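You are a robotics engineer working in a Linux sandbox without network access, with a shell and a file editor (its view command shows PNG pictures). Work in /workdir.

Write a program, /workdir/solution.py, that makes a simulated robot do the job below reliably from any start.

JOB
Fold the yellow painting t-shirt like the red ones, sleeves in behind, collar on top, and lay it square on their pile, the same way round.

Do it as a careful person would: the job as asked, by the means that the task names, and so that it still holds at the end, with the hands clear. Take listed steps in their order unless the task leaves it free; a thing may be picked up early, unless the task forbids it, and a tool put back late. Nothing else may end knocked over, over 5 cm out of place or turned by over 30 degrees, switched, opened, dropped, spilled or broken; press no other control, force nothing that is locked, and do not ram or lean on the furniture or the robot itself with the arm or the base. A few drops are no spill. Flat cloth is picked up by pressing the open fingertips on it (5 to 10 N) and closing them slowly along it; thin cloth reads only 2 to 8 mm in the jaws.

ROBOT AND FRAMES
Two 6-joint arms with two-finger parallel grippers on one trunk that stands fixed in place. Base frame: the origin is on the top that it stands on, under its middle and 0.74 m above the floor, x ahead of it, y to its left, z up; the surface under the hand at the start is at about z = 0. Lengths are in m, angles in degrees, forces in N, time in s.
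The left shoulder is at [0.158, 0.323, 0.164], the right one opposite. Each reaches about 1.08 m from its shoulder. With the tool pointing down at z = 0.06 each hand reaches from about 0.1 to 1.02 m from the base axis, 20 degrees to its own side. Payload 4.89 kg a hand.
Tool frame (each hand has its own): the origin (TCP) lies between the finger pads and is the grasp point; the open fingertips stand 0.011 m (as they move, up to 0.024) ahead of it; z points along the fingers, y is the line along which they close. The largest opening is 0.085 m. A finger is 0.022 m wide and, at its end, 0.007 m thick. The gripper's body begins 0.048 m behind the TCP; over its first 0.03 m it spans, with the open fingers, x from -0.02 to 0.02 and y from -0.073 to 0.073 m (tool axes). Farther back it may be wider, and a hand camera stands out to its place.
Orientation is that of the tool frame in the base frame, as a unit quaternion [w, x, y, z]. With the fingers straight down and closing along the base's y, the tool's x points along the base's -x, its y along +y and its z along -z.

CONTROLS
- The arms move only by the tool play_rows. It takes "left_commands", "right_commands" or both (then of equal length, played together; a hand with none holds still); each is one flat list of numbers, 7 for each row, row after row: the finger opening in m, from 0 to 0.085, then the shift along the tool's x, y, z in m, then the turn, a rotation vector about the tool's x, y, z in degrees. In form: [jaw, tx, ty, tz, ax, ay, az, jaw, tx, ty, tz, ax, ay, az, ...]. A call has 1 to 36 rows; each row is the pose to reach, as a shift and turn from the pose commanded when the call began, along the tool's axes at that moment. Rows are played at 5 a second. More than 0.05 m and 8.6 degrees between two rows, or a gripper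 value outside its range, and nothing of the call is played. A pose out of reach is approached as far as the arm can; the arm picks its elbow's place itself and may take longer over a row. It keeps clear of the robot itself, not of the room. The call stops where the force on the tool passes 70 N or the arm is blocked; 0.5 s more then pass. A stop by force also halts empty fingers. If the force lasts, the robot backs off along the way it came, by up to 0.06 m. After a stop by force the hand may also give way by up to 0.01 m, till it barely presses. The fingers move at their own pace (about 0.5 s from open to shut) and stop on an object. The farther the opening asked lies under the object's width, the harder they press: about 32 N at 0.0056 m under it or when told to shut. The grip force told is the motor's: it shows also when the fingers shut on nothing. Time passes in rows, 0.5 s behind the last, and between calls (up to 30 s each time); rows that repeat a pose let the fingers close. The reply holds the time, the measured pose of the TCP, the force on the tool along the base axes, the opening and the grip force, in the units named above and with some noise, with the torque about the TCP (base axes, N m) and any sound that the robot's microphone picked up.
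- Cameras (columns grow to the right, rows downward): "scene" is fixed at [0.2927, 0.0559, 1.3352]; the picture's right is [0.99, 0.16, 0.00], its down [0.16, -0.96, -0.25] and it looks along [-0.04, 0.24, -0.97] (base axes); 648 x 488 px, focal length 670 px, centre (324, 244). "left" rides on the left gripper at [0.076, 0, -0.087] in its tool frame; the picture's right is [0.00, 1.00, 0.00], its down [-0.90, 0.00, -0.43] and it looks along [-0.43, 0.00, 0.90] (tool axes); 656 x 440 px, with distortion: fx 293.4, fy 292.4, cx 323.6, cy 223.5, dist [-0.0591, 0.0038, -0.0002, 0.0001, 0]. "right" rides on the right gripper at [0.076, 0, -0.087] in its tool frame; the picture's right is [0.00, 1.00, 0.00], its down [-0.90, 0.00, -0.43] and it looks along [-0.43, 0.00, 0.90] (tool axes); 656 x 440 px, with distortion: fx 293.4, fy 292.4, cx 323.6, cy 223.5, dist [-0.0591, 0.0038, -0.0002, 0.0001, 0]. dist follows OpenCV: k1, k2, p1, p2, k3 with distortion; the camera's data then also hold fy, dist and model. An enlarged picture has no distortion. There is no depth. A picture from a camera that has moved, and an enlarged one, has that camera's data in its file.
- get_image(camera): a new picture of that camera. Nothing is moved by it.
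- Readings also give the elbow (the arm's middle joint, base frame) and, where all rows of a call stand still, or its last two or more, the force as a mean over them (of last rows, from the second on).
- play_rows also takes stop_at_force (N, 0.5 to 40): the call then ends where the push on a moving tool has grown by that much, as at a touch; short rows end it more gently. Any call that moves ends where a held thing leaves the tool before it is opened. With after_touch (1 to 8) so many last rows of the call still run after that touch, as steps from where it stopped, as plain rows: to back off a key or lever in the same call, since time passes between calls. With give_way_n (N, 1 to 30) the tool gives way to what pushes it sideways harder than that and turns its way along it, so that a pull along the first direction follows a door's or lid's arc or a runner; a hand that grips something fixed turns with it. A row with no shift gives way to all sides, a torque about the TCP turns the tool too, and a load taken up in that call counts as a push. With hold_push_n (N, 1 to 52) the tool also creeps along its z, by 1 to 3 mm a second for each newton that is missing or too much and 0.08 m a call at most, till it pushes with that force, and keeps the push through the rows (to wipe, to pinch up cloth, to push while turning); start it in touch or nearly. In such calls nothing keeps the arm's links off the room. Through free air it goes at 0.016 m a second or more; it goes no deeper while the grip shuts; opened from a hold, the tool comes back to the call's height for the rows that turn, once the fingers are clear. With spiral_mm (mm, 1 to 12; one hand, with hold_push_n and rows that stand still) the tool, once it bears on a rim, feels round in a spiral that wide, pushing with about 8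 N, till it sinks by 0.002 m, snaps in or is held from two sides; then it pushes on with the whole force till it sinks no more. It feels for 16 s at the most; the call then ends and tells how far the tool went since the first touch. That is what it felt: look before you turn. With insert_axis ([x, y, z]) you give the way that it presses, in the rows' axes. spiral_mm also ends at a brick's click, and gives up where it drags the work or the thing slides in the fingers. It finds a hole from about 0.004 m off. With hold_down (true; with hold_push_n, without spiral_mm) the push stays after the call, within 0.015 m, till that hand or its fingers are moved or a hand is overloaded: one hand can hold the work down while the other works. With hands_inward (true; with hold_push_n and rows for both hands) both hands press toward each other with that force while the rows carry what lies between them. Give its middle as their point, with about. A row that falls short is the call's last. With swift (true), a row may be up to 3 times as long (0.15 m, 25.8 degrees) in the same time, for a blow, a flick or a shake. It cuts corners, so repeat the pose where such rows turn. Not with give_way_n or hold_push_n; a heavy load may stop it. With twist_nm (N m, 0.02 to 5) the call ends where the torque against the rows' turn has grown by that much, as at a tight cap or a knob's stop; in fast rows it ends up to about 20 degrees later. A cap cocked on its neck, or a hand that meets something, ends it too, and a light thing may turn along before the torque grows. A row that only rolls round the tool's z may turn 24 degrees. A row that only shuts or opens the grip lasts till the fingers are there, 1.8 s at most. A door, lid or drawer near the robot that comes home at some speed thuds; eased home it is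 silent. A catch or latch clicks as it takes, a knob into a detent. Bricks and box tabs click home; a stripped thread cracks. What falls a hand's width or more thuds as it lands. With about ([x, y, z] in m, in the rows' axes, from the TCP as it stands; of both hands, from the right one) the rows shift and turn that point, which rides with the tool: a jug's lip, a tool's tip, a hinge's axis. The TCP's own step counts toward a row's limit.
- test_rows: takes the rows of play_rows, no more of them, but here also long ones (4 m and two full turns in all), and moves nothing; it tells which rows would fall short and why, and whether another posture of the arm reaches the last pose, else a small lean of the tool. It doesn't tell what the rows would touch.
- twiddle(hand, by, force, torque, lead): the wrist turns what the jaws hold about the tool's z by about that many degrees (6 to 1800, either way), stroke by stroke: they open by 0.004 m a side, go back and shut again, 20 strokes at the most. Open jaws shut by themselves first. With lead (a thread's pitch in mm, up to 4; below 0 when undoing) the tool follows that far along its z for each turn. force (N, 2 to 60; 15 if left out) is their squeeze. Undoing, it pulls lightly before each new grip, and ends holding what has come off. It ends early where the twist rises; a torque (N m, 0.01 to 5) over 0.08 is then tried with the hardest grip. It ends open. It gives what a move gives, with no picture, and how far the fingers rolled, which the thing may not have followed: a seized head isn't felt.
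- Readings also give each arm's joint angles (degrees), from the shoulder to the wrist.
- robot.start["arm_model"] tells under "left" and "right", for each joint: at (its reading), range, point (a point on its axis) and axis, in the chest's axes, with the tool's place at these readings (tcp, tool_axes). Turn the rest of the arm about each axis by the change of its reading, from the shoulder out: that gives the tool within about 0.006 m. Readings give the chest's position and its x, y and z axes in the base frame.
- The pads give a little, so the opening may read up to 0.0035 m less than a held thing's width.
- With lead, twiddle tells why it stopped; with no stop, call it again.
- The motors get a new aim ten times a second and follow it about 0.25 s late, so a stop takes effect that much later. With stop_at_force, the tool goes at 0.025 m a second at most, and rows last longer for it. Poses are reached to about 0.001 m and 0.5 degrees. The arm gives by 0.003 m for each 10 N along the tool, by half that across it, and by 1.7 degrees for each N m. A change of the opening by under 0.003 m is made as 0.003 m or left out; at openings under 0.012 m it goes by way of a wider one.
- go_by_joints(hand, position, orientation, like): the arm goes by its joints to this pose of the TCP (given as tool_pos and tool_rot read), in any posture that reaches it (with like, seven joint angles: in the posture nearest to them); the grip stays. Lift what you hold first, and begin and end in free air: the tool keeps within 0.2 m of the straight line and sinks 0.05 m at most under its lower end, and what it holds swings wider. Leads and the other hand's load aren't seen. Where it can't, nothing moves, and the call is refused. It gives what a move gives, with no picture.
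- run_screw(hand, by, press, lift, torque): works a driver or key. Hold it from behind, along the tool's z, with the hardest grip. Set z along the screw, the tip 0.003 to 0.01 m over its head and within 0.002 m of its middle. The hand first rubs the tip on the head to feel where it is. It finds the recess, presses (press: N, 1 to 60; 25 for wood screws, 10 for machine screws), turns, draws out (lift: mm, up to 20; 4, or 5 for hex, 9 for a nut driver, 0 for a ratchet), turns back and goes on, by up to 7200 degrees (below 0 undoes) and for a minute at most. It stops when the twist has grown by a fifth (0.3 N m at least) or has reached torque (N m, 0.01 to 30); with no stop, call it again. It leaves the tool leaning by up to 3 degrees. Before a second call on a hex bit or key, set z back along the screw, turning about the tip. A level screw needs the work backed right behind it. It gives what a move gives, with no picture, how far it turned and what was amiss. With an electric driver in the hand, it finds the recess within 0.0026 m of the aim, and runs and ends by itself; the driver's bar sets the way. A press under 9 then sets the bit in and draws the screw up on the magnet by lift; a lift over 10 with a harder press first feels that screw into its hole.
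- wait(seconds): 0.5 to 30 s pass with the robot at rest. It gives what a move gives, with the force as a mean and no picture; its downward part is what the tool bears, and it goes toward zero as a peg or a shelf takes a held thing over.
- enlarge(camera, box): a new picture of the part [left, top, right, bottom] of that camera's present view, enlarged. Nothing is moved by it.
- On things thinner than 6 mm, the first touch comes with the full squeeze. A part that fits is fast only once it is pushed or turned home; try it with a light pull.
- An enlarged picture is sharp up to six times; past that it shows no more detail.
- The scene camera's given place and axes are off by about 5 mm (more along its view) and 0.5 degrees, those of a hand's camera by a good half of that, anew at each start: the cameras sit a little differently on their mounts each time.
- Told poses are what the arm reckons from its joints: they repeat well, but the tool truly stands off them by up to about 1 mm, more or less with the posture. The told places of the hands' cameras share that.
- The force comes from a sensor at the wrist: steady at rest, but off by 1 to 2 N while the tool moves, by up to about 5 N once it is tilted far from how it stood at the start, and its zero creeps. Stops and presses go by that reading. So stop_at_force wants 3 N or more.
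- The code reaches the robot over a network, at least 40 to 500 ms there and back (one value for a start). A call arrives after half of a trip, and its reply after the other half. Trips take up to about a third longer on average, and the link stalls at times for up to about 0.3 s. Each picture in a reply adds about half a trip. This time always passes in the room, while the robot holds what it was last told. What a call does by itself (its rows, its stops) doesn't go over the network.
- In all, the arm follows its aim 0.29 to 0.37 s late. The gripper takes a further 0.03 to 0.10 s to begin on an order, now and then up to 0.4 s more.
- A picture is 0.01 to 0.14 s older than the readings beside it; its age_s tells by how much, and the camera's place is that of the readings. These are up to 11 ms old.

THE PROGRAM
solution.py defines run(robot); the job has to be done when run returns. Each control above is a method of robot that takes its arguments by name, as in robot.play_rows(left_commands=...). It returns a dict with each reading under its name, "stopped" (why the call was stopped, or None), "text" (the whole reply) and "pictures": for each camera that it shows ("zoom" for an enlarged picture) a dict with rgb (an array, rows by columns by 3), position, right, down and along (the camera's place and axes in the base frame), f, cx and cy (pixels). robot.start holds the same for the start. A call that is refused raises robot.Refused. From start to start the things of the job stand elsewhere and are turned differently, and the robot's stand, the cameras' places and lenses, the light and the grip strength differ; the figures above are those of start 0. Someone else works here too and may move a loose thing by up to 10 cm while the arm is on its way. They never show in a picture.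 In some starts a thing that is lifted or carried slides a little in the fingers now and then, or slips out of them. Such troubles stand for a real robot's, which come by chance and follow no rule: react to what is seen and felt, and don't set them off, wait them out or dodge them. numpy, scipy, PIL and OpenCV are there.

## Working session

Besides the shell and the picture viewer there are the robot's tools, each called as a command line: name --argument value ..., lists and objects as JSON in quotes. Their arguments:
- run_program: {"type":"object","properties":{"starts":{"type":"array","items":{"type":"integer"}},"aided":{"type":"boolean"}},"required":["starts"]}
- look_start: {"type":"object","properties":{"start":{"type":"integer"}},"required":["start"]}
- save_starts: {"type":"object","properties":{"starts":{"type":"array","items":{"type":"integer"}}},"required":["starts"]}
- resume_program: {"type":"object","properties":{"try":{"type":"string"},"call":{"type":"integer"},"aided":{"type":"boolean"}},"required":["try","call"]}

Start 0 reads:
t: 0.0
left_tool_pos: [0.4589, 0.631, 0.2822]
left_tool_rot: [0.001, 0.001, 1.0, 0.001]
left_wrist_force: [0.0, 0.0, 0.0]
left_moment: [0.0, 0.0, 0.0]
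left_width: 0.0853
left_grasp_force: 0.0
left_joint angles: [-45.2, -7.7, 0.0, 106.7, 99.1, 90.0, -45.2]
left_elbow: [0.025, 0.3749, 0.5849]
right_tool_pos: [0.3805, 0.0759, 0.3561]
right_tool_rot: [0.0, -0.001, 1.0, 0.0]
right_wrist_force: [0.0, 0.0, 0.0]
right_moment: [0.0, 0.0, 0.0]
right_width: 0.0853
right_grasp_force: 0.1
right_joint angles: [44.0, 11.3, 0.0, 76.2, 87.5, 90.0, 43.9]
right_elbow: [0.115, -0.3571, 0.5809]
chest position: [-0.0, -0.0001, 0.1638]
chest axes: [[1.0, -0.0002, 0.0], [0.0002, 1.0, 0.0], [0.0, 0.0, 1.0]]
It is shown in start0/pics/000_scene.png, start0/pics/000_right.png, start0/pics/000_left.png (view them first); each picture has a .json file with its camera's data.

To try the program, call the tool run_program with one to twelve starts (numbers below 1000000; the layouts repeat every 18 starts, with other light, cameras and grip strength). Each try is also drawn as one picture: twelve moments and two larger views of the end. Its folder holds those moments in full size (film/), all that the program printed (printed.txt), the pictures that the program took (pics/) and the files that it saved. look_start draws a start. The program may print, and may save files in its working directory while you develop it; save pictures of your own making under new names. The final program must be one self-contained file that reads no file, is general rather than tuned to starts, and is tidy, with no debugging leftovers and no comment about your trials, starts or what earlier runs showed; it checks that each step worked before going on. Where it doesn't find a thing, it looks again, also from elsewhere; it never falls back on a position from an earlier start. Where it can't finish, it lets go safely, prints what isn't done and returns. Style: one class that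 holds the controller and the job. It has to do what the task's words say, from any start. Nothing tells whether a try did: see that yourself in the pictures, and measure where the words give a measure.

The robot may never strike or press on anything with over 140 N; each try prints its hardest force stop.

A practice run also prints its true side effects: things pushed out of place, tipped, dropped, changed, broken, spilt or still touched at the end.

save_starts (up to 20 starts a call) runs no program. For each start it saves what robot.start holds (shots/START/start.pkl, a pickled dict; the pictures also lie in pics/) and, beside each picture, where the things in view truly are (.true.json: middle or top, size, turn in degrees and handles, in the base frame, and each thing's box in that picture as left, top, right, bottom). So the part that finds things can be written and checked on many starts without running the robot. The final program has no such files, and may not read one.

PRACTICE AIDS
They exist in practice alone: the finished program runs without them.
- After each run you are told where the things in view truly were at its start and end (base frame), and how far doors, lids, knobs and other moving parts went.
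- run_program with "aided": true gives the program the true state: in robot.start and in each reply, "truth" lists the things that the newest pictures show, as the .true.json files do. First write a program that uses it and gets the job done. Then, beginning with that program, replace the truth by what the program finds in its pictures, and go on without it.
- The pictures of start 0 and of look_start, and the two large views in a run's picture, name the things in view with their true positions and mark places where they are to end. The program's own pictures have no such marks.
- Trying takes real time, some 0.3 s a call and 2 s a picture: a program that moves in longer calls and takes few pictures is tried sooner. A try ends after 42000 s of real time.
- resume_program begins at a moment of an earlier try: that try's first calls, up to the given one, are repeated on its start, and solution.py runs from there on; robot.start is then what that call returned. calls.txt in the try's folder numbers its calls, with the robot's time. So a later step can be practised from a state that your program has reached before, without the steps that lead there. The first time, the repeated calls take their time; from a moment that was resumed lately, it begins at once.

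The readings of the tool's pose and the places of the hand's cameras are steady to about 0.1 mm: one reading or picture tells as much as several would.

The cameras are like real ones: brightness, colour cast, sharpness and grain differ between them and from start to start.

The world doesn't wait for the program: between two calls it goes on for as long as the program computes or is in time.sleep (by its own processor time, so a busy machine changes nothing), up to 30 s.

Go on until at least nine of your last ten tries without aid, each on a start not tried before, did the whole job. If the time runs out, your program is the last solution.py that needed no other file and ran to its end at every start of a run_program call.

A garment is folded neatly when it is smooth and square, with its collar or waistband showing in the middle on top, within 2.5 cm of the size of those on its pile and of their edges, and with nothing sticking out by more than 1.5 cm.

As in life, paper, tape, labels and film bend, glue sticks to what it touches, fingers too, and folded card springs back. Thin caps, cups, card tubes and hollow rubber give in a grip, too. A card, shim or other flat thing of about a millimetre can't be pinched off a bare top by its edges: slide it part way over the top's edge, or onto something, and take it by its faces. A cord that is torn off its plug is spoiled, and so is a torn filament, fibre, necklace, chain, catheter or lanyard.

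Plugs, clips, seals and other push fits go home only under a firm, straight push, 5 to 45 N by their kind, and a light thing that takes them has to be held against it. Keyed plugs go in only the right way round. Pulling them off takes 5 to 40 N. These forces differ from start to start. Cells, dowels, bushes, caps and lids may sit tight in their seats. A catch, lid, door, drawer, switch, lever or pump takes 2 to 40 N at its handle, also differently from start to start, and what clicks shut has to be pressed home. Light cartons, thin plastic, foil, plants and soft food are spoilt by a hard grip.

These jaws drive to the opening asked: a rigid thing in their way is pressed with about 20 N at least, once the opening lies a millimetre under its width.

```bash
cd /workdir; ls -laR . | head -50; cat start0/pics/*.json; nproc; python3 -V
```

```text
.:
total 16
drwxr-xr-x  4 agent agent 4096 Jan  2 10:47 .
drwxr-xr-x 22 root  root  4096 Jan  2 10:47 ..
drwxr-xr-x  2 agent agent 4096 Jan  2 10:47 pics
drwxr-xr-x  3 agent agent 4096 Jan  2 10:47 start0

./pics:
total 8
drwxr-xr-x 2 agent agent 4096 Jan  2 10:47 .
drwxr-xr-x 4 agent agent 4096 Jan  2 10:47 ..

./start0:
total 12
drwxr-xr-x 3 agent agent 4096 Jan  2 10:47 .
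drwxr-xr-x 4 agent agent 4096 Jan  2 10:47 ..
drwxr-xr-x 2 agent agent 4096 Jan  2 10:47 pics

./start0/pics:
total 1332
drwxr-xr-x 2 agent agent   4096 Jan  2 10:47 .
drwxr-xr-x 3 agent agent   4096 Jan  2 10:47 ..
-rw-r--r-- 1 agent agent    274 Jan  1  1970 000_left.json
-rw-r--r-- 1 agent agent 383105 Jan  1  1970 000_left.png
-rw-r--r-- 1 agent agent    275 Jan  1  1970 000_right.json
-rw-r--r-- 1 agent agent 427473 Jan  1  1970 000_right.png
-rw-r--r-- 1 agent agent    195 Jan  1  1970 000_scene.json
-rw-r--r-- 1 agent agent 527686 Jan  1  1970 000_scene.png
{"position": [0.3824, 0.6327, 0.3682], "right": [0.0001, 1.0, 0.0011], "down": [0.9016, -0.0005, 0.4324], "along": [0.4324, 0.0009, -0.9016], "f": 293.4, "cx": 323.6, "cy": 223.5, "fy": 292.4, "dist": [-0.0591, 0.0038, -0.0002, 0.0001, 0], "model": "radial", "age_s": 0.052}{"position": [0.304, 0.0755, 0.4418], "right": [-0.0024, 1.0, -0.0013], "down": [0.9018, 0.0027, 0.4322], "along": [0.4322, -0.0001, -0.9018], "f": 293.4, "cx": 323.6, "cy": 223.5, "fy": 292.4, "dist": [-0.0591, 0.0038, -0.0002, 0.0001, 0], "model": "radial", "age_s": 0.042}{"position": [0.2927, 0.0559, 1.3352], "right": [0.9868, 0.162, 0.0], "down": [0.157, -0.9566, -0.2454], "along": [-0.0397, 0.2421, -0.9694], "f": 670.4, "cx": 324.0, "cy": 244.0, "age_s": 0.046}2
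Python 3.13.15
```

View /workdir/start0/pics/000_scene.png

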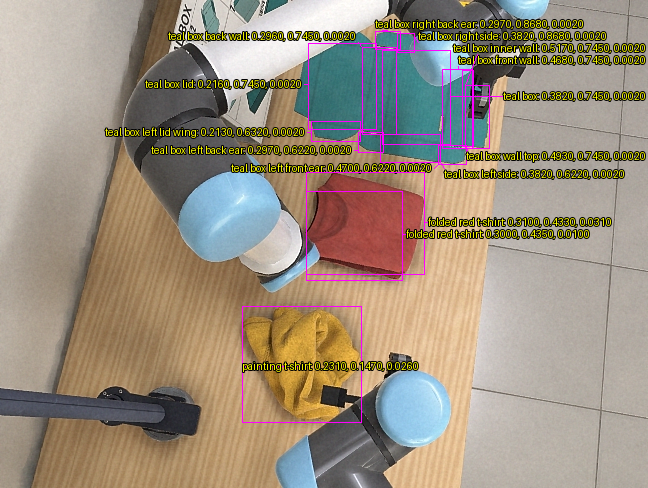

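View /workdir/start0/pics/000_right.png

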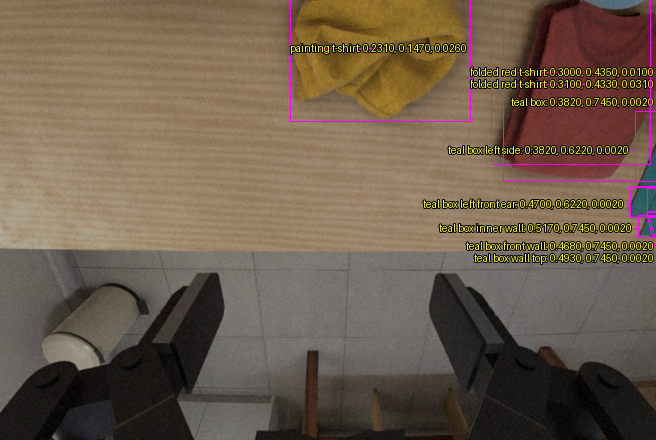

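View /workdir/start0/pics/000_left.png

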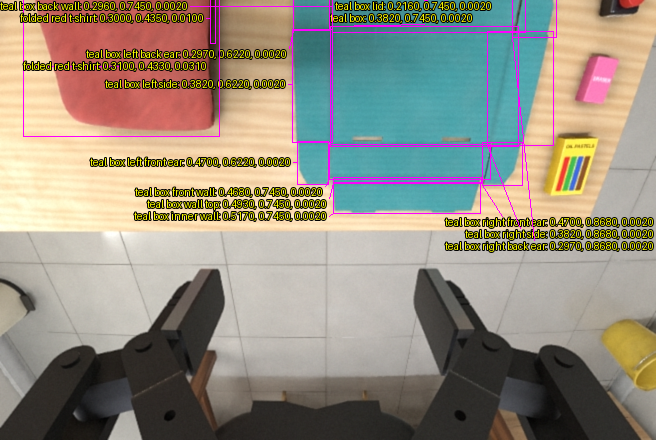

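save_starts --starts '[0,1,2,3,4,5,6,7,8,9,10,11,12,13,14,15,16,17]'

```text
shots/0: start.pkl, pics/000_scene.true.json, pics/000_right.true.json, pics/000_left.true.json
shots/1: start.pkl, pics/000_scene.true.json, pics/000_right.true.json, pics/000_left.true.json
shots/2: start.pkl, pics/000_scene.true.json, pics/000_right.true.json, pics/000_left.true.json
shots/3: start.pkl, pics/000_scene.true.json, pics/000_right.true.json, pics/000_left.true.json
shots/4: start.pkl, pics/000_scene.true.json, pics/000_right.true.json, pics/000_left.true.json
shots/5: start.pkl, pics/000_scene.true.json, pics/000_right.true.json, pics/000_left.true.json
shots/6: start.pkl, pics/000_scene.true.json, pics/000_right.true.json, pics/000_left.true.json
shots/7: start.pkl, pics/000_scene.true.json, pics/000_right.true.json, pics/000_left.true.json
shots/8: start.pkl, pics/000_scene.true.json, pics/000_right.true.json, pics/000_left.true.json
shots/9: start.pkl, pics/000_scene.true.json, pics/000_right.true.json, pics/000_left.true.json
shots/10: start.pkl, pics/000_scene.true.json, pics/000_right.true.json, pics/000_left.true.json
shots/11: start.pkl, pics/000_scene.true.json, pics/000_right.true.json, pics/000_left.true.json
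shots/12: start.pkl, pics/000_scene.true.json, pics/000_right.true.json, pics/000_left.true.json
shots/13: start.pkl, pics/000_scene.true.json, pics/000_right.true.json, pics/000_left.true.json
shots/14: start.pkl, pics/000_scene.true.json, pics/000_right.true.json, pics/000_left.true.json
shots/15: start.pkl, pics/000_scene.true.json, pics/000_right.true.json, pics/000_left.true.json
shots/16: start.pkl, pics/000_scene.true.json, pics/000_right.true.json, pics/000_left.true.json
shots/17: start.pkl, pics/000_scene.true.json, pics/000_right.true.json, pics/000_left.true.json
```

look_start --start 1

```text
t: 0.0
left_tool_pos: [0.4621, 0.4761, 0.3542]
left_tool_rot: [0.001, 0.0, 1.0, 0.0]
left_wrist_force: [0.0, 0.0, 0.0]
left_moment: [0.0, 0.0, 0.0]
left_width: 0.0852
left_grasp_force: 0.1
left_joint angles: [-27.2, -14.8, 0.0, 101.7, 87.0, 90.0, -27.2]
left_elbow: [-0.033, 0.364, 0.575]
right_tool_pos: [0.3841, 0.0603, 0.2972]
right_tool_rot: [0.001, 0.0, 1.0, 0.001]
right_wrist_force: [0.0, 0.0, 0.0]
right_moment: [0.0, 0.0, 0.0]
right_width: 0.0852
right_grasp_force: 0.1
right_joint angles: [42.6, 10.0, 0.0, 86.4, 96.6, 90.0, 42.7]
right_elbow: [0.1089, -0.365, 0.583]
chest position: [-0.0001, -0.0, 0.164]
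chest axes: [[1.0, 0.0, 0.0], [0.0, 1.0, 0.0], [0.0, 0.0, 1.0]]
pictures: runs/002_start1/pics/000_scene.png, runs/002_start1/pics/000_right.png, runs/002_start1/pics/000_left.png
```

```bash
cd /workdir; ls shots/0 shots/0/pics; cat shots/0/pics/000_scene.true.json | python3 -m json.tool | head -120; python3 -c "
import pickle
d=pickle.load(open('shots/0/start.pkl','rb'))
for k,v in d.items():
    if k=='pictures':
        for c,p in v.items(): print(c,{a:(b if a!='rgb' else b.shape) for a,b in p.items()})
    else: print(k,v)
"
python3 -c "
from PIL import Image
for part in range(2):
    W=Image.new('RGB',(648*3,488*3))
    for i in range(9):
        W.paste(Image.open(f'shots/{i+9*part}/pics/000_scene.png'),((i%3)*648,(i//3)*488))
    W.save(f'/tmp/m{part}.png')
"; pip list 2>/dev/null; which gcc g++ cc clang; free -g
```

```text
shots/0:
pics
start.pkl

shots/0/pics:
000_left.json
000_left.png
000_left.true.json
000_right.json
000_right.png
000_right.true.json
000_scene.json
000_scene.png
000_scene.true.json
{
    "time_s": 0.0,
    "things": [
        {
            "name": "painting t-shirt",
            "centre": [
                0.231,
                0.147,
                0.026
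            ],
            "corners": [
                [
                    0.347,
                    0.159,
                    0.005
                ],
                [
                    0.257,
                    0.244,
                    0.031
                ],
                [
                    0.104,
                    0.191,
                    0.007
                ],
                [
                    0.244,
                    0.033,
                    0.008
                ]
            ],
            "top_z": 0.073,
            "own_corners": [
                [
                    0.212,
                    0.146,
                    0.001
                ],
                [
                    0.266,
                    0.107,
                    0.001
                ],
                [
                    0.301,
                    0.082,
                    0.005
                ],
                [
                    0.141,
                    0.188,
                    0.001
                ]
            ],
            "lies_open": 0.24,
            "neck": [
                0.277,
                0.042,
                0.001
            ],
            "box": [
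                242,
                306,
                361,
                422
            ]
        },
        {
            "name": "teal box left front ear",
            "centre": [
                0.47,
                0.622,
                0.002
            ],
            "handles": [
                [
                    0.491,
                    0.631,
                    0.002
                ]
            ],
            "moves": "turns",
            "axis": [
                0.0,
                -1.0,
                0.0
            ],
            "pivot": [
                0.443,
                0.621,
                0.002
            ],
            "now": -0.0,
            "shut_open": [
                90.0,
                0.0
            ],
            "box": [
                438,
                145,
                466,
                164
            ]
        },
        {
            "name": "teal box left side",
            "centre": [
                0.382,
                0.622,
                0.002
            ],
            "moves": "turns",
            "axis": [
                -1.0,
                0.0,
                0.0
            ],
            "pivot": [
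                0.382,
stopped None
text t: 0.0
left_tool_pos: [0.4589, 0.631, 0.2822]
left_tool_rot: [0.001, 0.001, 1.0, 0.001]
left_wrist_force: [0.0, 0.0, 0.0]
left_moment: [0.0, 0.0, 0.0]
left_width: 0.0853
left_grasp_force: 0.0
left_joint angles: [-45.2, -7.7, 0.0, 106.7, 99.1, 90.0, -45.2]
left_elbow: [0.025, 0.3749, 0.5849]
right_tool_pos: [0.3805, 0.0759, 0.3561]
right_tool_rot: [0.0, -0.001, 1.0, 0.0]
right_wrist_force: [0.0, 0.0, 0.0]
right_moment: [0.0, 0.0, 0.0]
right_width: 0.0853
right_grasp_force: 0.1
right_joint angles: [44.0, 11.3, 0.0, 76.2, 87.5, 90.0, 43.9]
right_elbow: [0.115, -0.3571, 0.5809]
chest position: [-0.0, -0.0001, 0.1638]
chest axes: [[1.0, -0.0002, 0.0], [0.0002, 1.0, 0.0], [0.0, 0.0, 1.0]]
t 0.0
left_tool_pos [0.4589, 0.631, 0.2822]
left_tool_rot [0.001, 0.001, 1.0, 0.001]
left_wrist_force [0.0, 0.0, 0.0]
left_moment [0.0, 0.0, 0.0]
left_width 0.0853
left_grasp_force 0.0
left_joint angles [-45.2, -7.7, 0.0, 106.7, 99.1, 90.0, -45.2]
left_elbow [0.025, 0.3749, 0.5849]
right_tool_pos [0.3805, 0.0759, 0.3561]
right_tool_rot [0.0, -0.001, 1.0, 0.0]
right_wrist_force [0.0, 0.0, 0.0]
right_moment [0.0, 0.0, 0.0]
right_width 0.0853
right_grasp_force 0.1
right_joint angles [44.0, 11.3, 0.0, 76.2, 87.5, 90.0, 43.9]
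right_elbow [0.115, -0.3571, 0.5809]
chest position [-0.0, -0.0001, 0.1638]
chest axes [[1.0, -0.0002, 0.0], [0.0002, 1.0, 0.0], [0.0, 0.0, 1.0]]
scene {'position': array([0.2927, 0.0559, 1.3352]), 'right': array([0.9868, 0.162 , 0.    ]), 'down': array([ 0.157 , -0.9566, -0.2454]), 'along': array([-0.0397,  0.2421, -0.9694]), 'f': 670.4, 'cx': 324.0, 'cy': 244.0, 'age_s': 0.046, 'rgb': (488, 648, 3)}
right {'position': array([0.304 , 0.0755, 0.4418]), 'right': array([-0.0024,  1.    , -0.0013]), 'down': array([0.9018, 0.0027, 0.4322]), 'along': array([ 4.322e-01, -1.000e-04, -9.018e-01]), 'f': 293.4, 'cx': 323.6, 'cy': 223.5, 'fy': 292.4, 'dist': array([-0.0591,  0.0038, -0.0002,  0.0001,  0.    ]), 'model': 'radial', 'age_s': 0.042, 'rgb': (440, 656, 3)}
left {'position': array([0.3824, 0.6327, 0.3682]), 'right': array([1.0e-04, 1.0e+00, 1.1e-03]), 'down': array([ 9.016e-01, -5.000e-04,  4.324e-01]), 'along': array([ 4.324e-01,  9.000e-04, -9.016e-01]), 'f': 293.4, 'cx': 323.6, 'cy': 223.5, 'fy': 292.4, 'dist': array([-0.0591,  0.0038, -0.0002,  0.0001,  0.    ]), 'model': 'radial', 'age_s': 0.052, 'rgb': (440, 656, 3)}
arm_model {'left': {'at': [-45.16, -7.68, 0.0, 106.67, 99.12, 90.04, -45.2], 'range': [[-170.0, 170.0], [-95.0, 112.0], [0.0, 0.0], [2.0, 164.0], [-66.0, 273.0], [-170.0, 170.0], [-175.0, 175.0]], 'point': [[0.06, 0.42, 0.0], [0.1578, 0.3227, 0.0], [0.1578, 0.3227, 0.0], [0.0249, 0.3748, 0.4212], [0.298, 0.6493, 0.3599], [0.388, 0.5598, 0.3599], [0.4586, 0.6309, 0.2602]], 'axis': [[0.0, 0.0, -1.0], [-0.709, 0.7052, 0.0], [0.0, 0.0, 0.0], [-0.709, 0.7052, 0.0], [0.709, -0.7052, 0.0], [0.7052, 0.709, 0.0022], [-0.0011, -0.0021, 1.0]], 'slides': [False, False, False, False, False, False, False], 'tcp': [0.4588, 0.6312, 0.1181], 'tool_axes': [[-1.0, 0.0007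, -0.0011], [0.0007, 1.0, 0.0021], [0.0011, 0.0021, -1.0]]}, 'right': {'at': [44.03, 11.31, 0.0, 76.16, 87.49, 90.02, 43.93], 'range': [[-170.0, 170.0], [-95.0, 112.0], [0.0, 0.0], [2.0, 164.0], [-66.0, 273.0], [-170.0, 170.0], [-175.0, 175.0]], 'point': [[0.06, -0.42, 0.0], [-0.0359, -0.3208, 0.0], [-0.0359, -0.3208, 0.0], [0.1151, -0.357, 0.4168], [0.3966, -0.0849, 0.4341], [0.3084, 0.0065, 0.4341], [0.3803, 0.076, 0.3341]], 'axis': [[0.0, 0.0, 1.0], [-0.695, 0.719, 0.0], [0.0, 0.0, 0.0], [-0.695, 0.719, 0.0], [0.695, -0.719, 0.0], [-0.719, -0.695, -0.0004], [0.0005, 0.0, -1.0]], 'slides': [False, False, False, False, False, False, False], 'tcp': [0.3804, 0.076, 0.1921], 'tool_axes': [[-1.0, -0.0018, -0.0005], [-0.0018, 1.0, 0.0], [0.0005, 0.0, -1.0]]}}
               total        used        free      shared  buff/cache   available
Mem:               3           0           3           0           0           3
Swap:              0           0           0which: no gcc in (/usr/local/sbin:/usr/local/bin:/usr/sbin:/usr/bin:/sbin:/bin)
which: no g++ in (/usr/local/sbin:/usr/local/bin:/usr/sbin:/usr/bin:/sbin:/bin)
which: no cc in (/usr/local/sbin:/usr/local/bin:/usr/sbin:/usr/bin:/sbin:/bin)
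which: no clang in (/usr/local/sbin:/usr/local/bin:/usr/sbin:/usr/bin:/sbin:/bin)
```

View /tmp/m0.png

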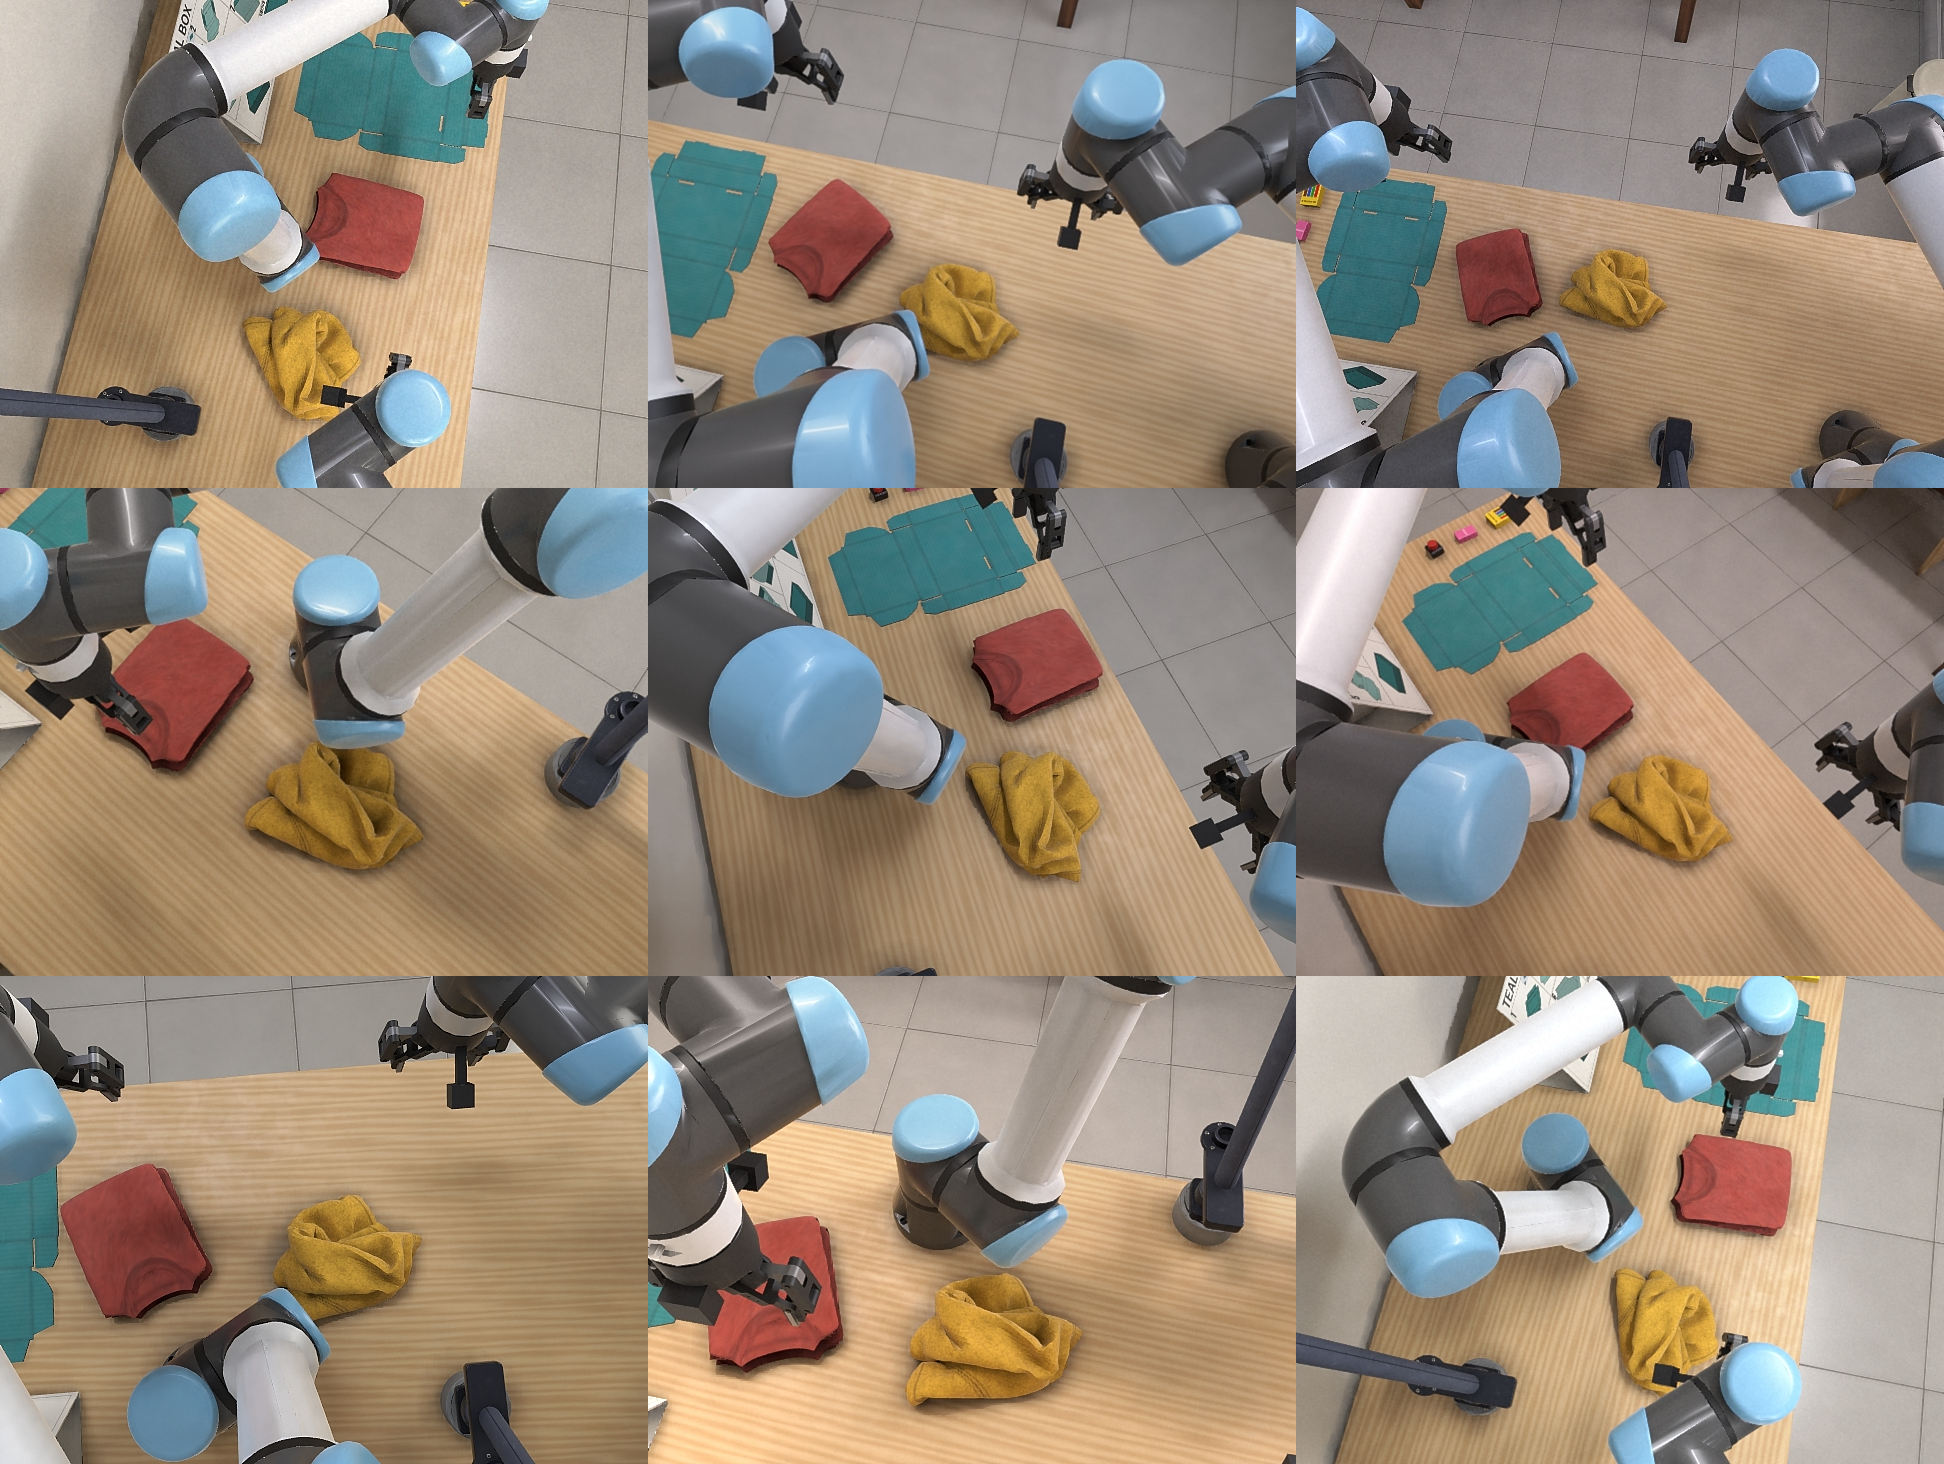

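View /tmp/m1.png

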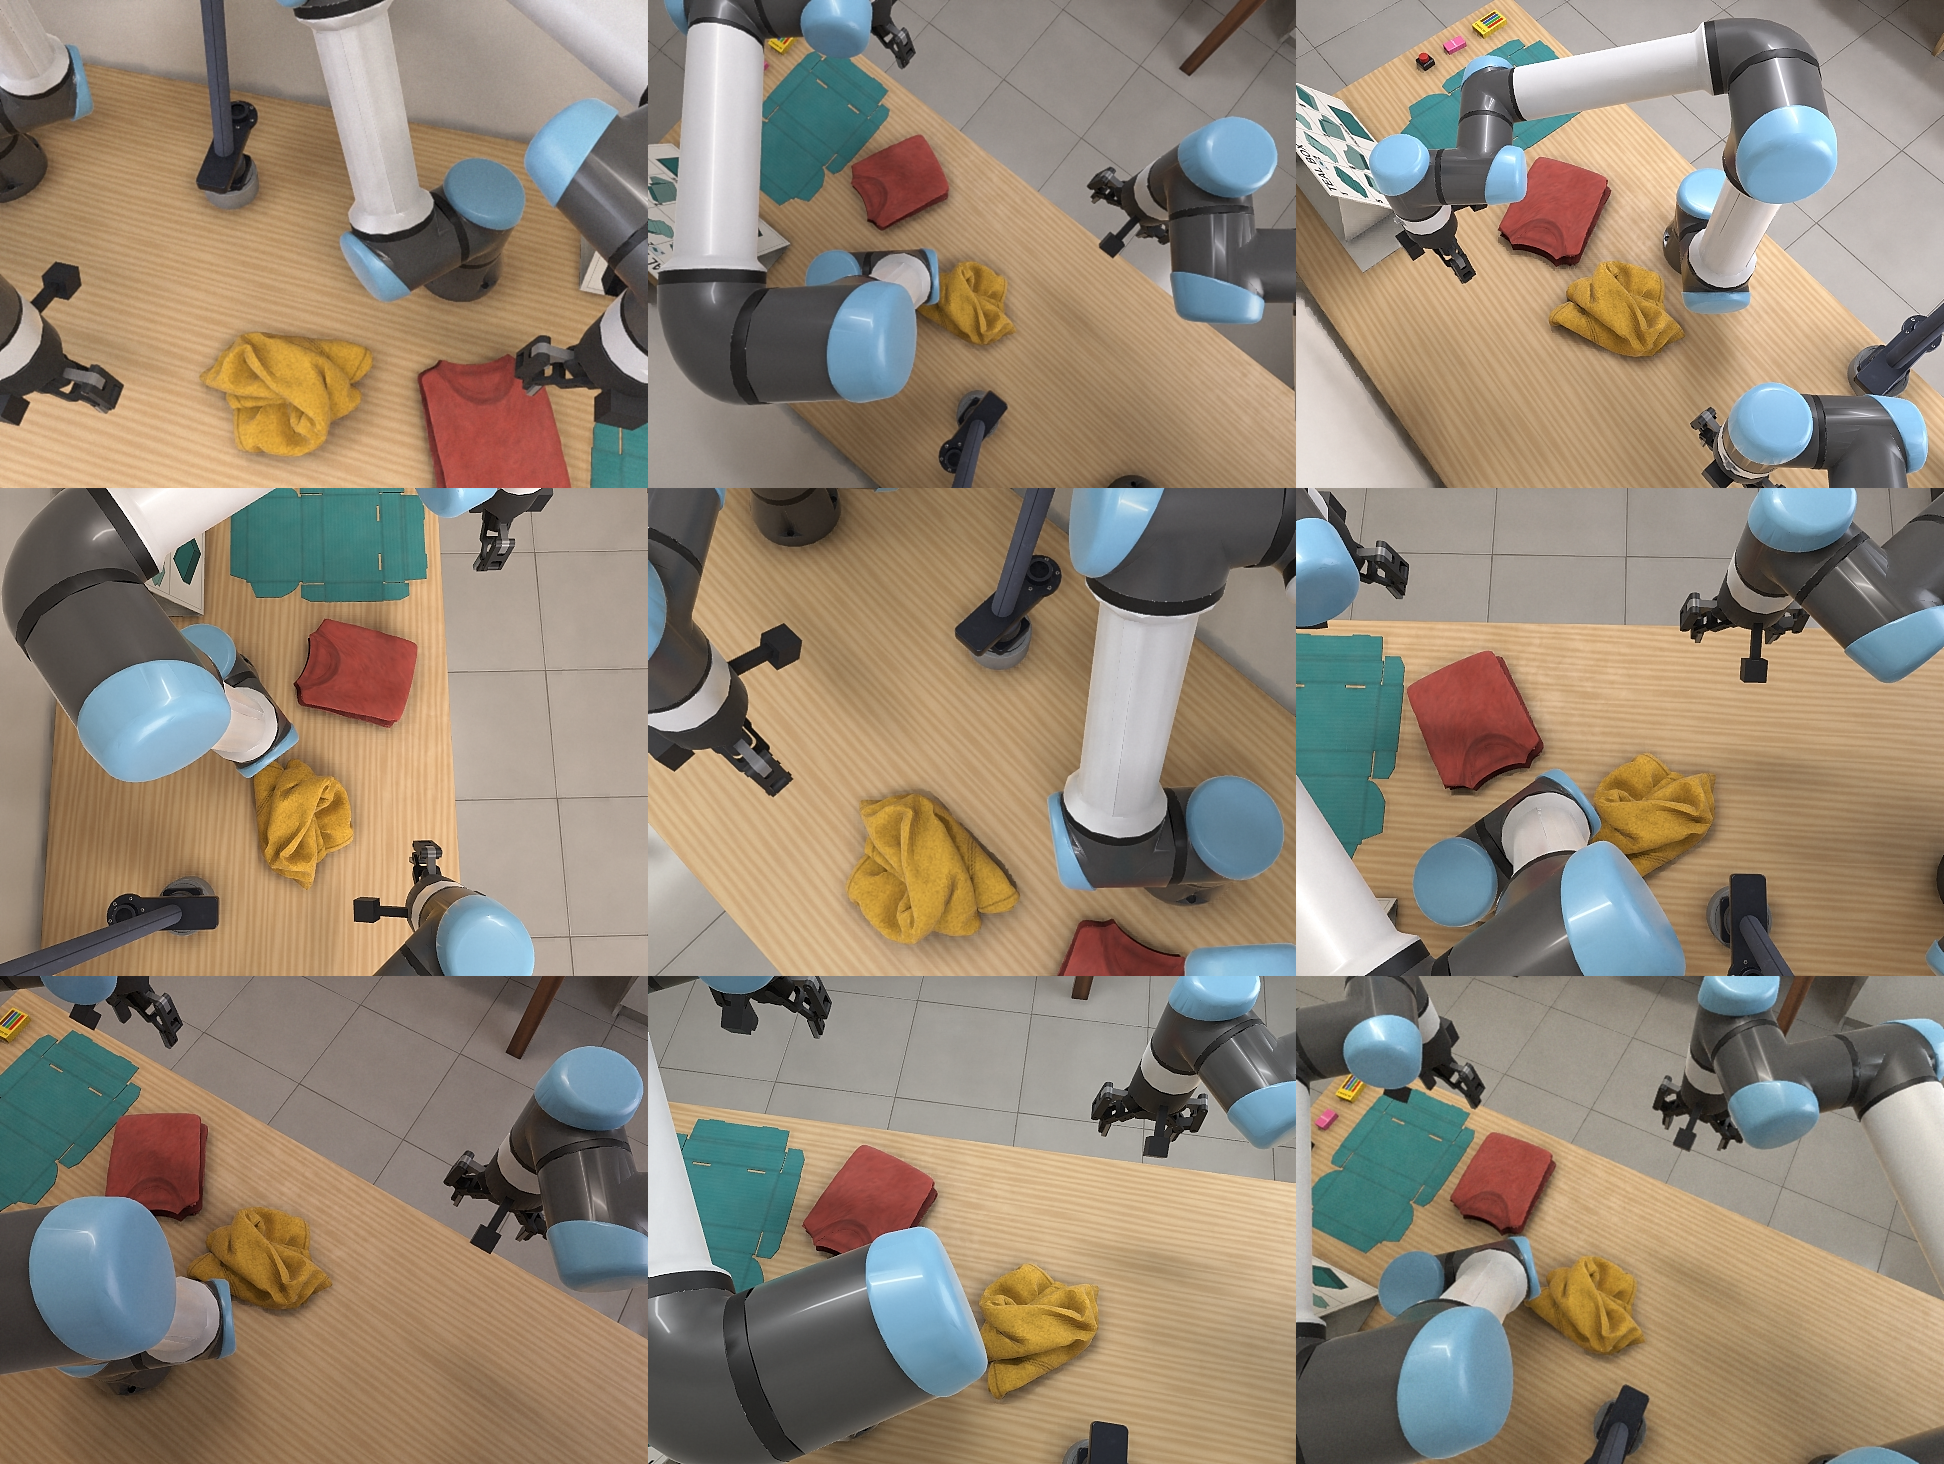

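```bash
cd /workdir; python3 -c "
import json,pickle,numpy as np
for s in range(18):
    seen={}
    for c in ['scene','left','right']:
        for t in json.load(open(f'shots/{s}/pics/000_{c}.true.json'))['things']:
            if 'teal box ' in t['name']: continue
            t.pop('box',None)
            seen[(t['name'],tuple(t['centre']))]=t
    d=pickle.load(open(f'shots/{s}/start.pkl','rb'))
    p=d['pictures']['scene']
    print(s,'cam',p['position'],p['along'],p['f'])
    for k,t in seen.items():
        if s<2: print('  ',t)
        elif 'paint' in t['name']: print('  ',t['centre'],t['own_corners'],t['neck'],t['lies_open'])
        elif 'red' in t['name']: print('  ',t['centre'],{a:b for a,b in t.items() if a in('turn','size','top_z')})
"
python3 -c "
import importlib
for m in 'numpy scipy cv2 PIL numba torch sklearn skimage matplotlib mujoco'.split():
    try: print(m,importlib.import_module(m).__version__)
    except Exception as e: print(m,'no')
"
```

```text
0 cam [0.2927 0.0559 1.3352] [-0.0397  0.2421 -0.9694] 670.4
   {'name': 'painting t-shirt', 'centre': [0.231, 0.147, 0.026], 'corners': [[0.347, 0.159, 0.005], [0.257, 0.244, 0.031], [0.104, 0.191, 0.007], [0.244, 0.033, 0.008]], 'top_z': 0.073, 'own_corners': [[0.212, 0.146, 0.001], [0.266, 0.107, 0.001], [0.301, 0.082, 0.005], [0.141, 0.188, 0.001]], 'lies_open': 0.24, 'neck': [0.277, 0.042, 0.001]}
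   {'name': 'teal box', 'centre': [0.382, 0.745, 0.002], 'size': [0.203, 0.128, 0.003], 'yaw': 90.0, 'tilt': 0, 'foot_top_z': [0.0, 0.003]}
   {'name': 'folded red t-shirt', 'centre': [0.31, 0.433, 0.031], 'size': [0.189, 0.229, 0.021], 'yaw': 85.0, 'tilt': 0, 'foot_top_z': [0.021, 0.042]}
   {'name': 'folded red t-shirt', 'centre': [0.3, 0.435, 0.01], 'size': [0.189, 0.229, 0.021], 'yaw': 83.0, 'tilt': 0, 'foot_top_z': [-0.002, 0.022]}
1 cam [0.1083 0.143  0.9544] [ 0.2732  0.0559 -0.9603] 470.0
   {'name': 'painting t-shirt', 'centre': [0.223, 0.215, 0.026], 'corners': [[0.308, 0.268, 0.031], [0.16, 0.333, 0.007], [0.156, 0.122, 0.008], [0.317, 0.145, 0.005]], 'top_z': 0.073, 'own_corners': [[0.209, 0.227, 0.001], [0.222, 0.161, 0.001], [0.231, 0.12, 0.005], [0.185, 0.306, 0.001]], 'lies_open': 0.24, 'neck': [0.186, 0.106, 0.001]}
   {'name': 'folded red t-shirt', 'centre': [0.325, 0.494, 0.031], 'size': [0.189, 0.229, 0.021], 'yaw': 61.0, 'tilt': 0, 'foot_top_z': [0.021, 0.042]}
   {'name': 'folded red t-shirt', 'centre': [0.316, 0.491, 0.01], 'size': [0.189, 0.229, 0.021], 'yaw': 58.0, 'tilt': 0, 'foot_top_z': [-0.002, 0.022]}
2 cam [0.2455 0.1528 1.0127] [ 0.2056  0.0314 -0.9781] 398.9
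   [0.33, 0.189, 0.026] [[0.316, 0.202, 0.001], [0.324, 0.135, 0.001], [0.33, 0.094, 0.005], [0.298, 0.282, 0.001]] [0.285, 0.083, 0.001] 0.24
   [0.321, 0.476, 0.031] {'size': [0.189, 0.229, 0.021]}
   [0.314, 0.469, 0.01] {'size': [0.189, 0.229, 0.021]}
3 cam [ 0.4434 -0.1425  1.0009] [-0.2578 -0.1947 -0.9464] 670.4
   [0.266, -0.272, 0.026] [[0.284, -0.278, 0.001], [0.248, -0.221, 0.001], [0.224, -0.186, 0.005], [0.335, -0.342, 0.001]] [0.261, -0.157, 0.001] 0.24
   [0.269, -0.588, 0.031] {'size': [0.189, 0.229, 0.021]}
   [0.279, -0.584, 0.01] {'size': [0.189, 0.229, 0.021]}
4 cam [0.1319 0.0133 0.9059] [ 0.1444  0.377  -0.9149] 533.2
   [0.312, 0.205, 0.026] [[0.295, 0.214, 0.001], [0.321, 0.152, 0.001], [0.339, 0.114, 0.005], [0.256, 0.286, 0.001]] [0.298, 0.091, 0.001] 0.24
   [0.428, 0.465, 0.031] {'size': [0.189, 0.229, 0.021]}
   [0.417, 0.459, 0.01] {'size': [0.189, 0.229, 0.021]}
5 cam [0.1004 0.0388 0.9242] [ 0.2361  0.3196 -0.9177] 494.7
   [0.312, 0.192, 0.026] [[0.293, 0.194, 0.001], [0.34, 0.146, 0.001], [0.37, 0.117, 0.005], [0.23, 0.247, 0.001]] [0.341, 0.08, 0.001] 0.24
   [0.292, 0.461, 0.031] {'size': [0.189, 0.229, 0.021]}
   [0.282, 0.456, 0.01] {'size': [0.189, 0.229, 0.021]}
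6 cam [0.2059 0.2133 0.9452] [ 0.1091 -0.0094 -0.994 ] 579.4
   [0.236, 0.192, 0.026] [[0.218, 0.2, 0.001], [0.249, 0.141, 0.001], [0.269, 0.103, 0.005], [0.174, 0.27, 0.001]] [0.229, 0.078, 0.001] 0.24
   [0.297, 0.518, 0.031] {'size': [0.189, 0.229, 0.021]}
   [0.289, 0.51, 0.01] {'size': [0.189, 0.229, 0.021]}
7 cam [ 0.6139 -0.274   0.945 ] [-0.4901 -0.0902 -0.867 ] 670.4
   [0.275, -0.308, 0.026] [[0.293, -0.313, 0.001], [0.256, -0.258, 0.001], [0.233, -0.223, 0.005], [0.345, -0.378, 0.001]] [0.269, -0.193, 0.001] 0.24
   [0.255, -0.633, 0.031] {'size': [0.189, 0.229, 0.021]}
   [0.263, -0.626, 0.01] {'size': [0.189, 0.229, 0.021]}
8 cam [ 0.2588 -0.0021  1.2691] [-0.0557  0.2771 -0.9592] 670.4
   [0.301, 0.173, 0.026] [[0.283, 0.178, 0.001], [0.32, 0.123, 0.001], [0.344, 0.088, 0.005], [0.231, 0.242, 0.001]] [0.308, 0.058, 0.001] 0.24
   [0.392, 0.479, 0.031] {'size': [0.189, 0.229, 0.021]}
   [0.382, 0.474, 0.01] {'size': [0.189, 0.229, 0.021]}
9 cam [0.5868 0.309  0.9198] [-0.4747 -0.1116 -0.873 ] 613.5
   [0.335, 0.201, 0.026] [[0.319, 0.21, 0.001], [0.343, 0.148, 0.001], [0.359, 0.109, 0.005], [0.282, 0.284, 0.001]] [0.318, 0.087, 0.001] 0.24
   [0.336, 0.504, 0.031] {'size': [0.189, 0.229, 0.021]}
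   [0.327, 0.494, 0.01] {'size': [0.189, 0.229, 0.021]}
10 cam [0.2133 0.1908 0.9971] [ 0.0957  0.0771 -0.9924] 395.3
   [0.182, 0.187, 0.026] [[0.165, 0.195, 0.001], [0.192, 0.134, 0.001], [0.21, 0.096, 0.005], [0.124, 0.267, 0.001]] [0.17, 0.072, 0.001] 0.24
   [0.313, 0.511, 0.031] {'size': [0.189, 0.229, 0.021]}
   [0.303, 0.506, 0.01] {'size': [0.189, 0.229, 0.021]}
11 cam [ 0.5925 -0.039   1.2592] [-0.2902 -0.3375 -0.8955] 670.4
   [0.286, -0.419, 0.026] [[0.305, -0.421, 0.001], [0.259, -0.373, 0.001], [0.229, -0.343, 0.005], [0.367, -0.476, 0.001]] [0.259, -0.307, 0.001] 0.24
   [0.239, -0.676, 0.031] {'size': [0.189, 0.229, 0.021]}
   [0.245, -0.671, 0.01] {'size': [0.189, 0.229, 0.021]}
12 cam [0.2467 0.1659 1.0115] [ 0.004   0.1576 -0.9875] 507.1
   [0.207, 0.162, 0.026] [[0.191, 0.171, 0.001], [0.216, 0.109, 0.001], [0.232, 0.07, 0.005], [0.153, 0.245, 0.001]] [0.19, 0.048, 0.001] 0.24
   [0.33, 0.444, 0.031] {'size': [0.189, 0.229, 0.021]}
   [0.321, 0.443, 0.01] {'size': [0.189, 0.229, 0.021]}
13 cam [0.3789 0.3097 0.9737] [-0.227  -0.2262 -0.9473] 670.4
   [0.334, 0.178, 0.026] [[0.319, 0.19, 0.001], [0.334, 0.125, 0.001], [0.345, 0.084, 0.005], [0.292, 0.268, 0.001]] [0.301, 0.068, 0.001] 0.24
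   [0.294, 0.497, 0.031] {'size': [0.189, 0.229, 0.021]}
   [0.285, 0.486, 0.01] {'size': [0.189, 0.229, 0.021]}
14 cam [0.1188 0.1969 0.9821] [ 0.2004  0.0041 -0.9797] 556.3
   [0.158, 0.15, 0.026] [[0.139, 0.151, 0.001], [0.189, 0.107, 0.001], [0.222, 0.079, 0.005], [0.072, 0.199, 0.001]] [0.195, 0.041, 0.001] 0.24
   [0.324, 0.462, 0.031] {'size': [0.189, 0.229, 0.021]}
   [0.317, 0.457, 0.01] {'size': [0.189, 0.229, 0.021]}
15 cam [0.1354 0.0771 0.9548] [ 0.3122  0.1956 -0.9297] 533.3
   [0.316, 0.325, 0.026] [[0.299, 0.332, 0.001], [0.331, 0.274, 0.001], [0.352, 0.237, 0.005], [0.252, 0.4, 0.001]] [0.314, 0.21, 0.001] 0.24
   [0.369, 0.607, 0.031] {'size': [0.189, 0.229, 0.021]}
   [0.364, 0.601, 0.01] {'size': [0.189, 0.229, 0.021]}
16 cam [0.0353 0.192  0.9759] [ 0.3519  0.0521 -0.9346] 545.3
   [0.215, 0.122, 0.026] [[0.196, 0.121, 0.001], [0.25, 0.082, 0.001], [0.285, 0.058, 0.005], [0.125, 0.162, 0.001]] [0.262, 0.017, 0.001] 0.24
   [0.387, 0.447, 0.031] {'size': [0.189, 0.229, 0.021]}
   [0.377, 0.443, 0.01] {'size': [0.189, 0.229, 0.021]}
17 cam [0.0715 0.0345 0.9368] [ 0.3202  0.1527 -0.935 ] 437.3
   [0.183, 0.163, 0.026] [[0.169, 0.176, 0.001], [0.178, 0.109, 0.001], [0.184, 0.068, 0.005], [0.15, 0.256, 0.001]] [0.139, 0.056, 0.001] 0.24
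   [0.352, 0.467, 0.031] {'size': [0.189, 0.229, 0.021]}
   [0.34, 0.461, 0.01] {'size': [0.189, 0.229, 0.021]}
numpy 2.3.5
scipy 1.16.1
cv2 4.12.0
PIL 12.3.0
numba no
torch no
sklearn no
skimage no
matplotlib no
mujoco 3.10.0
```

```bash
mkdir -p /workdir/dev; cd /workdir/dev; cat > base.py <<'EOF'
import numpy as np, cv2, time, pickle
from scipy.spatial.transform import Rotation as Rot, Slerp
HANDS=("left","right")
def q2R(q): return Rot.from_quat([q[1],q[2],q[3],q[0]]).as_matrix()
def R2q(R):
    q=Rot.from_matrix(R).as_quat(); return [float(q[3]),float(q[0]),float(q[1]),float(q[2])]
def rot(axis,deg):
    a=np.array(axis,float); return Rot.from_rotvec(a/np.linalg.norm(a)*np.radians(deg)).as_matrix()
DOWN=np.diag([-1.,1.,-1.])
def down(yaw=0,pitch=0,roll=0):
    """pitch>0: fingers point ahead (away from the camera side)"""
    return rot([0,0,1],yaw)@rot([1,0,0],roll)@rot([0,1,0],-pitch)@DOWN
class Base:
    def __init__(s,robot):
        s.r=robot; s.last=robot.start; s.n=0
        s.cmd={h:s.pose(h) for h in HANDS}
        s.jaw={h:(0.085 if s.last[h+'_width']>0.08 else 0.0 if s.last[h+'_width']<0.012 else s.last[h+'_width']) for h in HANDS}
        s.t0=time.time()
    def pose(s,h): return np.array(s.last[h+'_tool_pos'],float),q2R(s.last[h+'_tool_rot'])
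    def log(s,*a): print('[%5.1f|%4.0f]'%(s.last['t'],time.time()-s.t0),*a,flush=True)
    def state(s,tag=''):
        s.log(tag,*[f"{h[0]}: p{s.last[h+'_tool_pos']} F{s.last[h+'_wrist_force']} w{s.last[h+'_width']} g{s.last[h+'_grasp_force']}" for h in HANDS],s.last['stopped'] or '')
    def truth(s):
        for t in s.last.get('truth',[]) or []:
            if isinstance(t,dict) and 'paint' in t['name']: s.log({k:v for k,v in t.items() if k not in('name','box')}); return t
    def play(s,tracks,**kw):
        """tracks: hand -> list of (p,R,jaw)"""
        n=len(next(iter(tracks.values())))
        for i in range(0,n,36):
            args={}
            for h,tr in tracks.items():
                p0,R0=s.cmd[h]; rows=[]
                for p,R,j in tr[i:i+36]:
                    rows+=[float(j),*map(float,R0.T@(p-p0)),*map(float,np.degrees(Rot.from_matrix(R0.T@R).as_rotvec()))]
                args[h+'_commands']=rows
            s.last=s.r.play_rows(**args,**kw)
            for h,tr in tracks.items():
                p,R,j=tr[i:i+36][-1]; s.jaw[h]=j
                mp,mR=s.pose(h)
                off=np.linalg.norm(mp-p)>0.006 or Rot.from_matrix(mR.T@R).magnitude()>0.05
                s.cmd[h]=(mp,mR) if (s.last['stopped'] or off or 'hold_push_n' in kw or 'stop_at_force' in kw) else (p,R)
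                if off and not kw: s.log('OFF',h,np.round(mp-p,3),s.last['text'][:300].replace('\n',' | '))
            if s.last['stopped']:
                s.log('stopped:',s.last['stopped']); return False
        return True
    def path(s,*ways,step=0.04,turn=7.5,hold=0,**kw):
        """ways: dicts hand -> (p,R[,jaw])"""
        hs={h for w in ways for h in w}
        cur={h:(*s.cmd[h],s.jaw[h]) for h in hs}; tr={h:[] for h in hs}
        for w in ways:
            nxt={}
            for h in hs:
                g=list(w.get(h,()))+[None]*3
                nxt[h]=tuple(cur[h][k] if g[k] is None else np.array(g[k],float) for k in range(3))
            n=1
            for h in hs:
                n=max(n,np.linalg.norm(nxt[h][0]-cur[h][0])/step,np.degrees(Rot.from_matrix(cur[h][1].T@nxt[h][1]).magnitude())/turn)
            n=int(np.ceil(max(n,w.get('n',1)) if False else n))
            for h in hs:
                (p0,R0,j0),(p1,R1,j1)=cur[h],nxt[h]; rv=Rot.from_matrix(R0.T@R1).as_rotvec()
                for k in range(1,n+1):
                    u=k/n; tr[h].append((p0+(p1-p0)*u,R0@Rot.from_rotvec(rv*u).as_matrix(),float(j0+(j1-j0)*u)))
            cur=nxt
        for h in hs: tr[h]+=[tr[h][-1]]*hold
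        return s.play(tr,**kw)
    def go(s,h,p=None,R=None,jaw=None,**kw): return s.path({h:(p,R,jaw)},**kw)
    def grip(s,hs,jaw,n=1,hold=1,**kw):
        if isinstance(hs,str): hs=[hs]
        return s.play({h:[(*s.cmd[h],s.jaw[h]+(jaw-s.jaw[h])*min(1,k/n)) for k in range(1,n+1+hold)] for h in hs},**kw)
    def pic(s,cam,tag=''):
        s.last=s.r.get_image(camera=cam); p=s.last['pictures'][cam]; s.keep(p,tag or cam); return p
    def zoom(s,cam,box,tag=''):
        s.last=s.r.enlarge(camera=cam,box=[int(b) for b in box]); p=s.last['pictures']['zoom']; s.keep(p,tag or 'zoom'); return p
    def keep(s,p,tag):
        s.n+=1; pickle.dump(dict(p,truth=s.last.get('truth')),open(f'p{s.n:02d}_{tag}.pkl','wb'))
EOF
cat > mk.sh <<'EOF'
#!/bin/bash
cd /workdir/dev; cat base.py "$@" > ../solution.py
EOF
chmod +x mk.sh
cat > e1.py <<'EOF'
def run(robot):
    s=Base(robot)
    print(type(robot.start.get('truth')), str(robot.start.get('truth'))[:300])
    s.path({'right':([0.33,0.15,0.25],down(0,-10)),'left':([0.42,0.55,0.35],down(0,-20))}); s.state()
    print(s.last['text'], s.last.keys(), s.last['pictures'].keys())
    s.pic('right'); s.log('pic')
    s.zoom('right',[200,0,460,200]); s.log('zoom')
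    s.pic('left')
    s.zoom('left',[100,50,360,250]); s.log('zoom')
    s.go('right',[0.35,-0.1,0.6],down(0,-30)); s.state(); s.pic('right')
    s.go('right',[0.35,-0.55,0.6],down(0,-30)); s.state(); s.pic('right')
    s.go('right',[0.55,-0.1,0.45],down(0,-75)); s.state(); s.pic('right')
    s.pic('scene')
    s.last=robot.wait(seconds=10); s.log('waited')
EOF
./mk.sh e1.py
```

```text
(no output)
```

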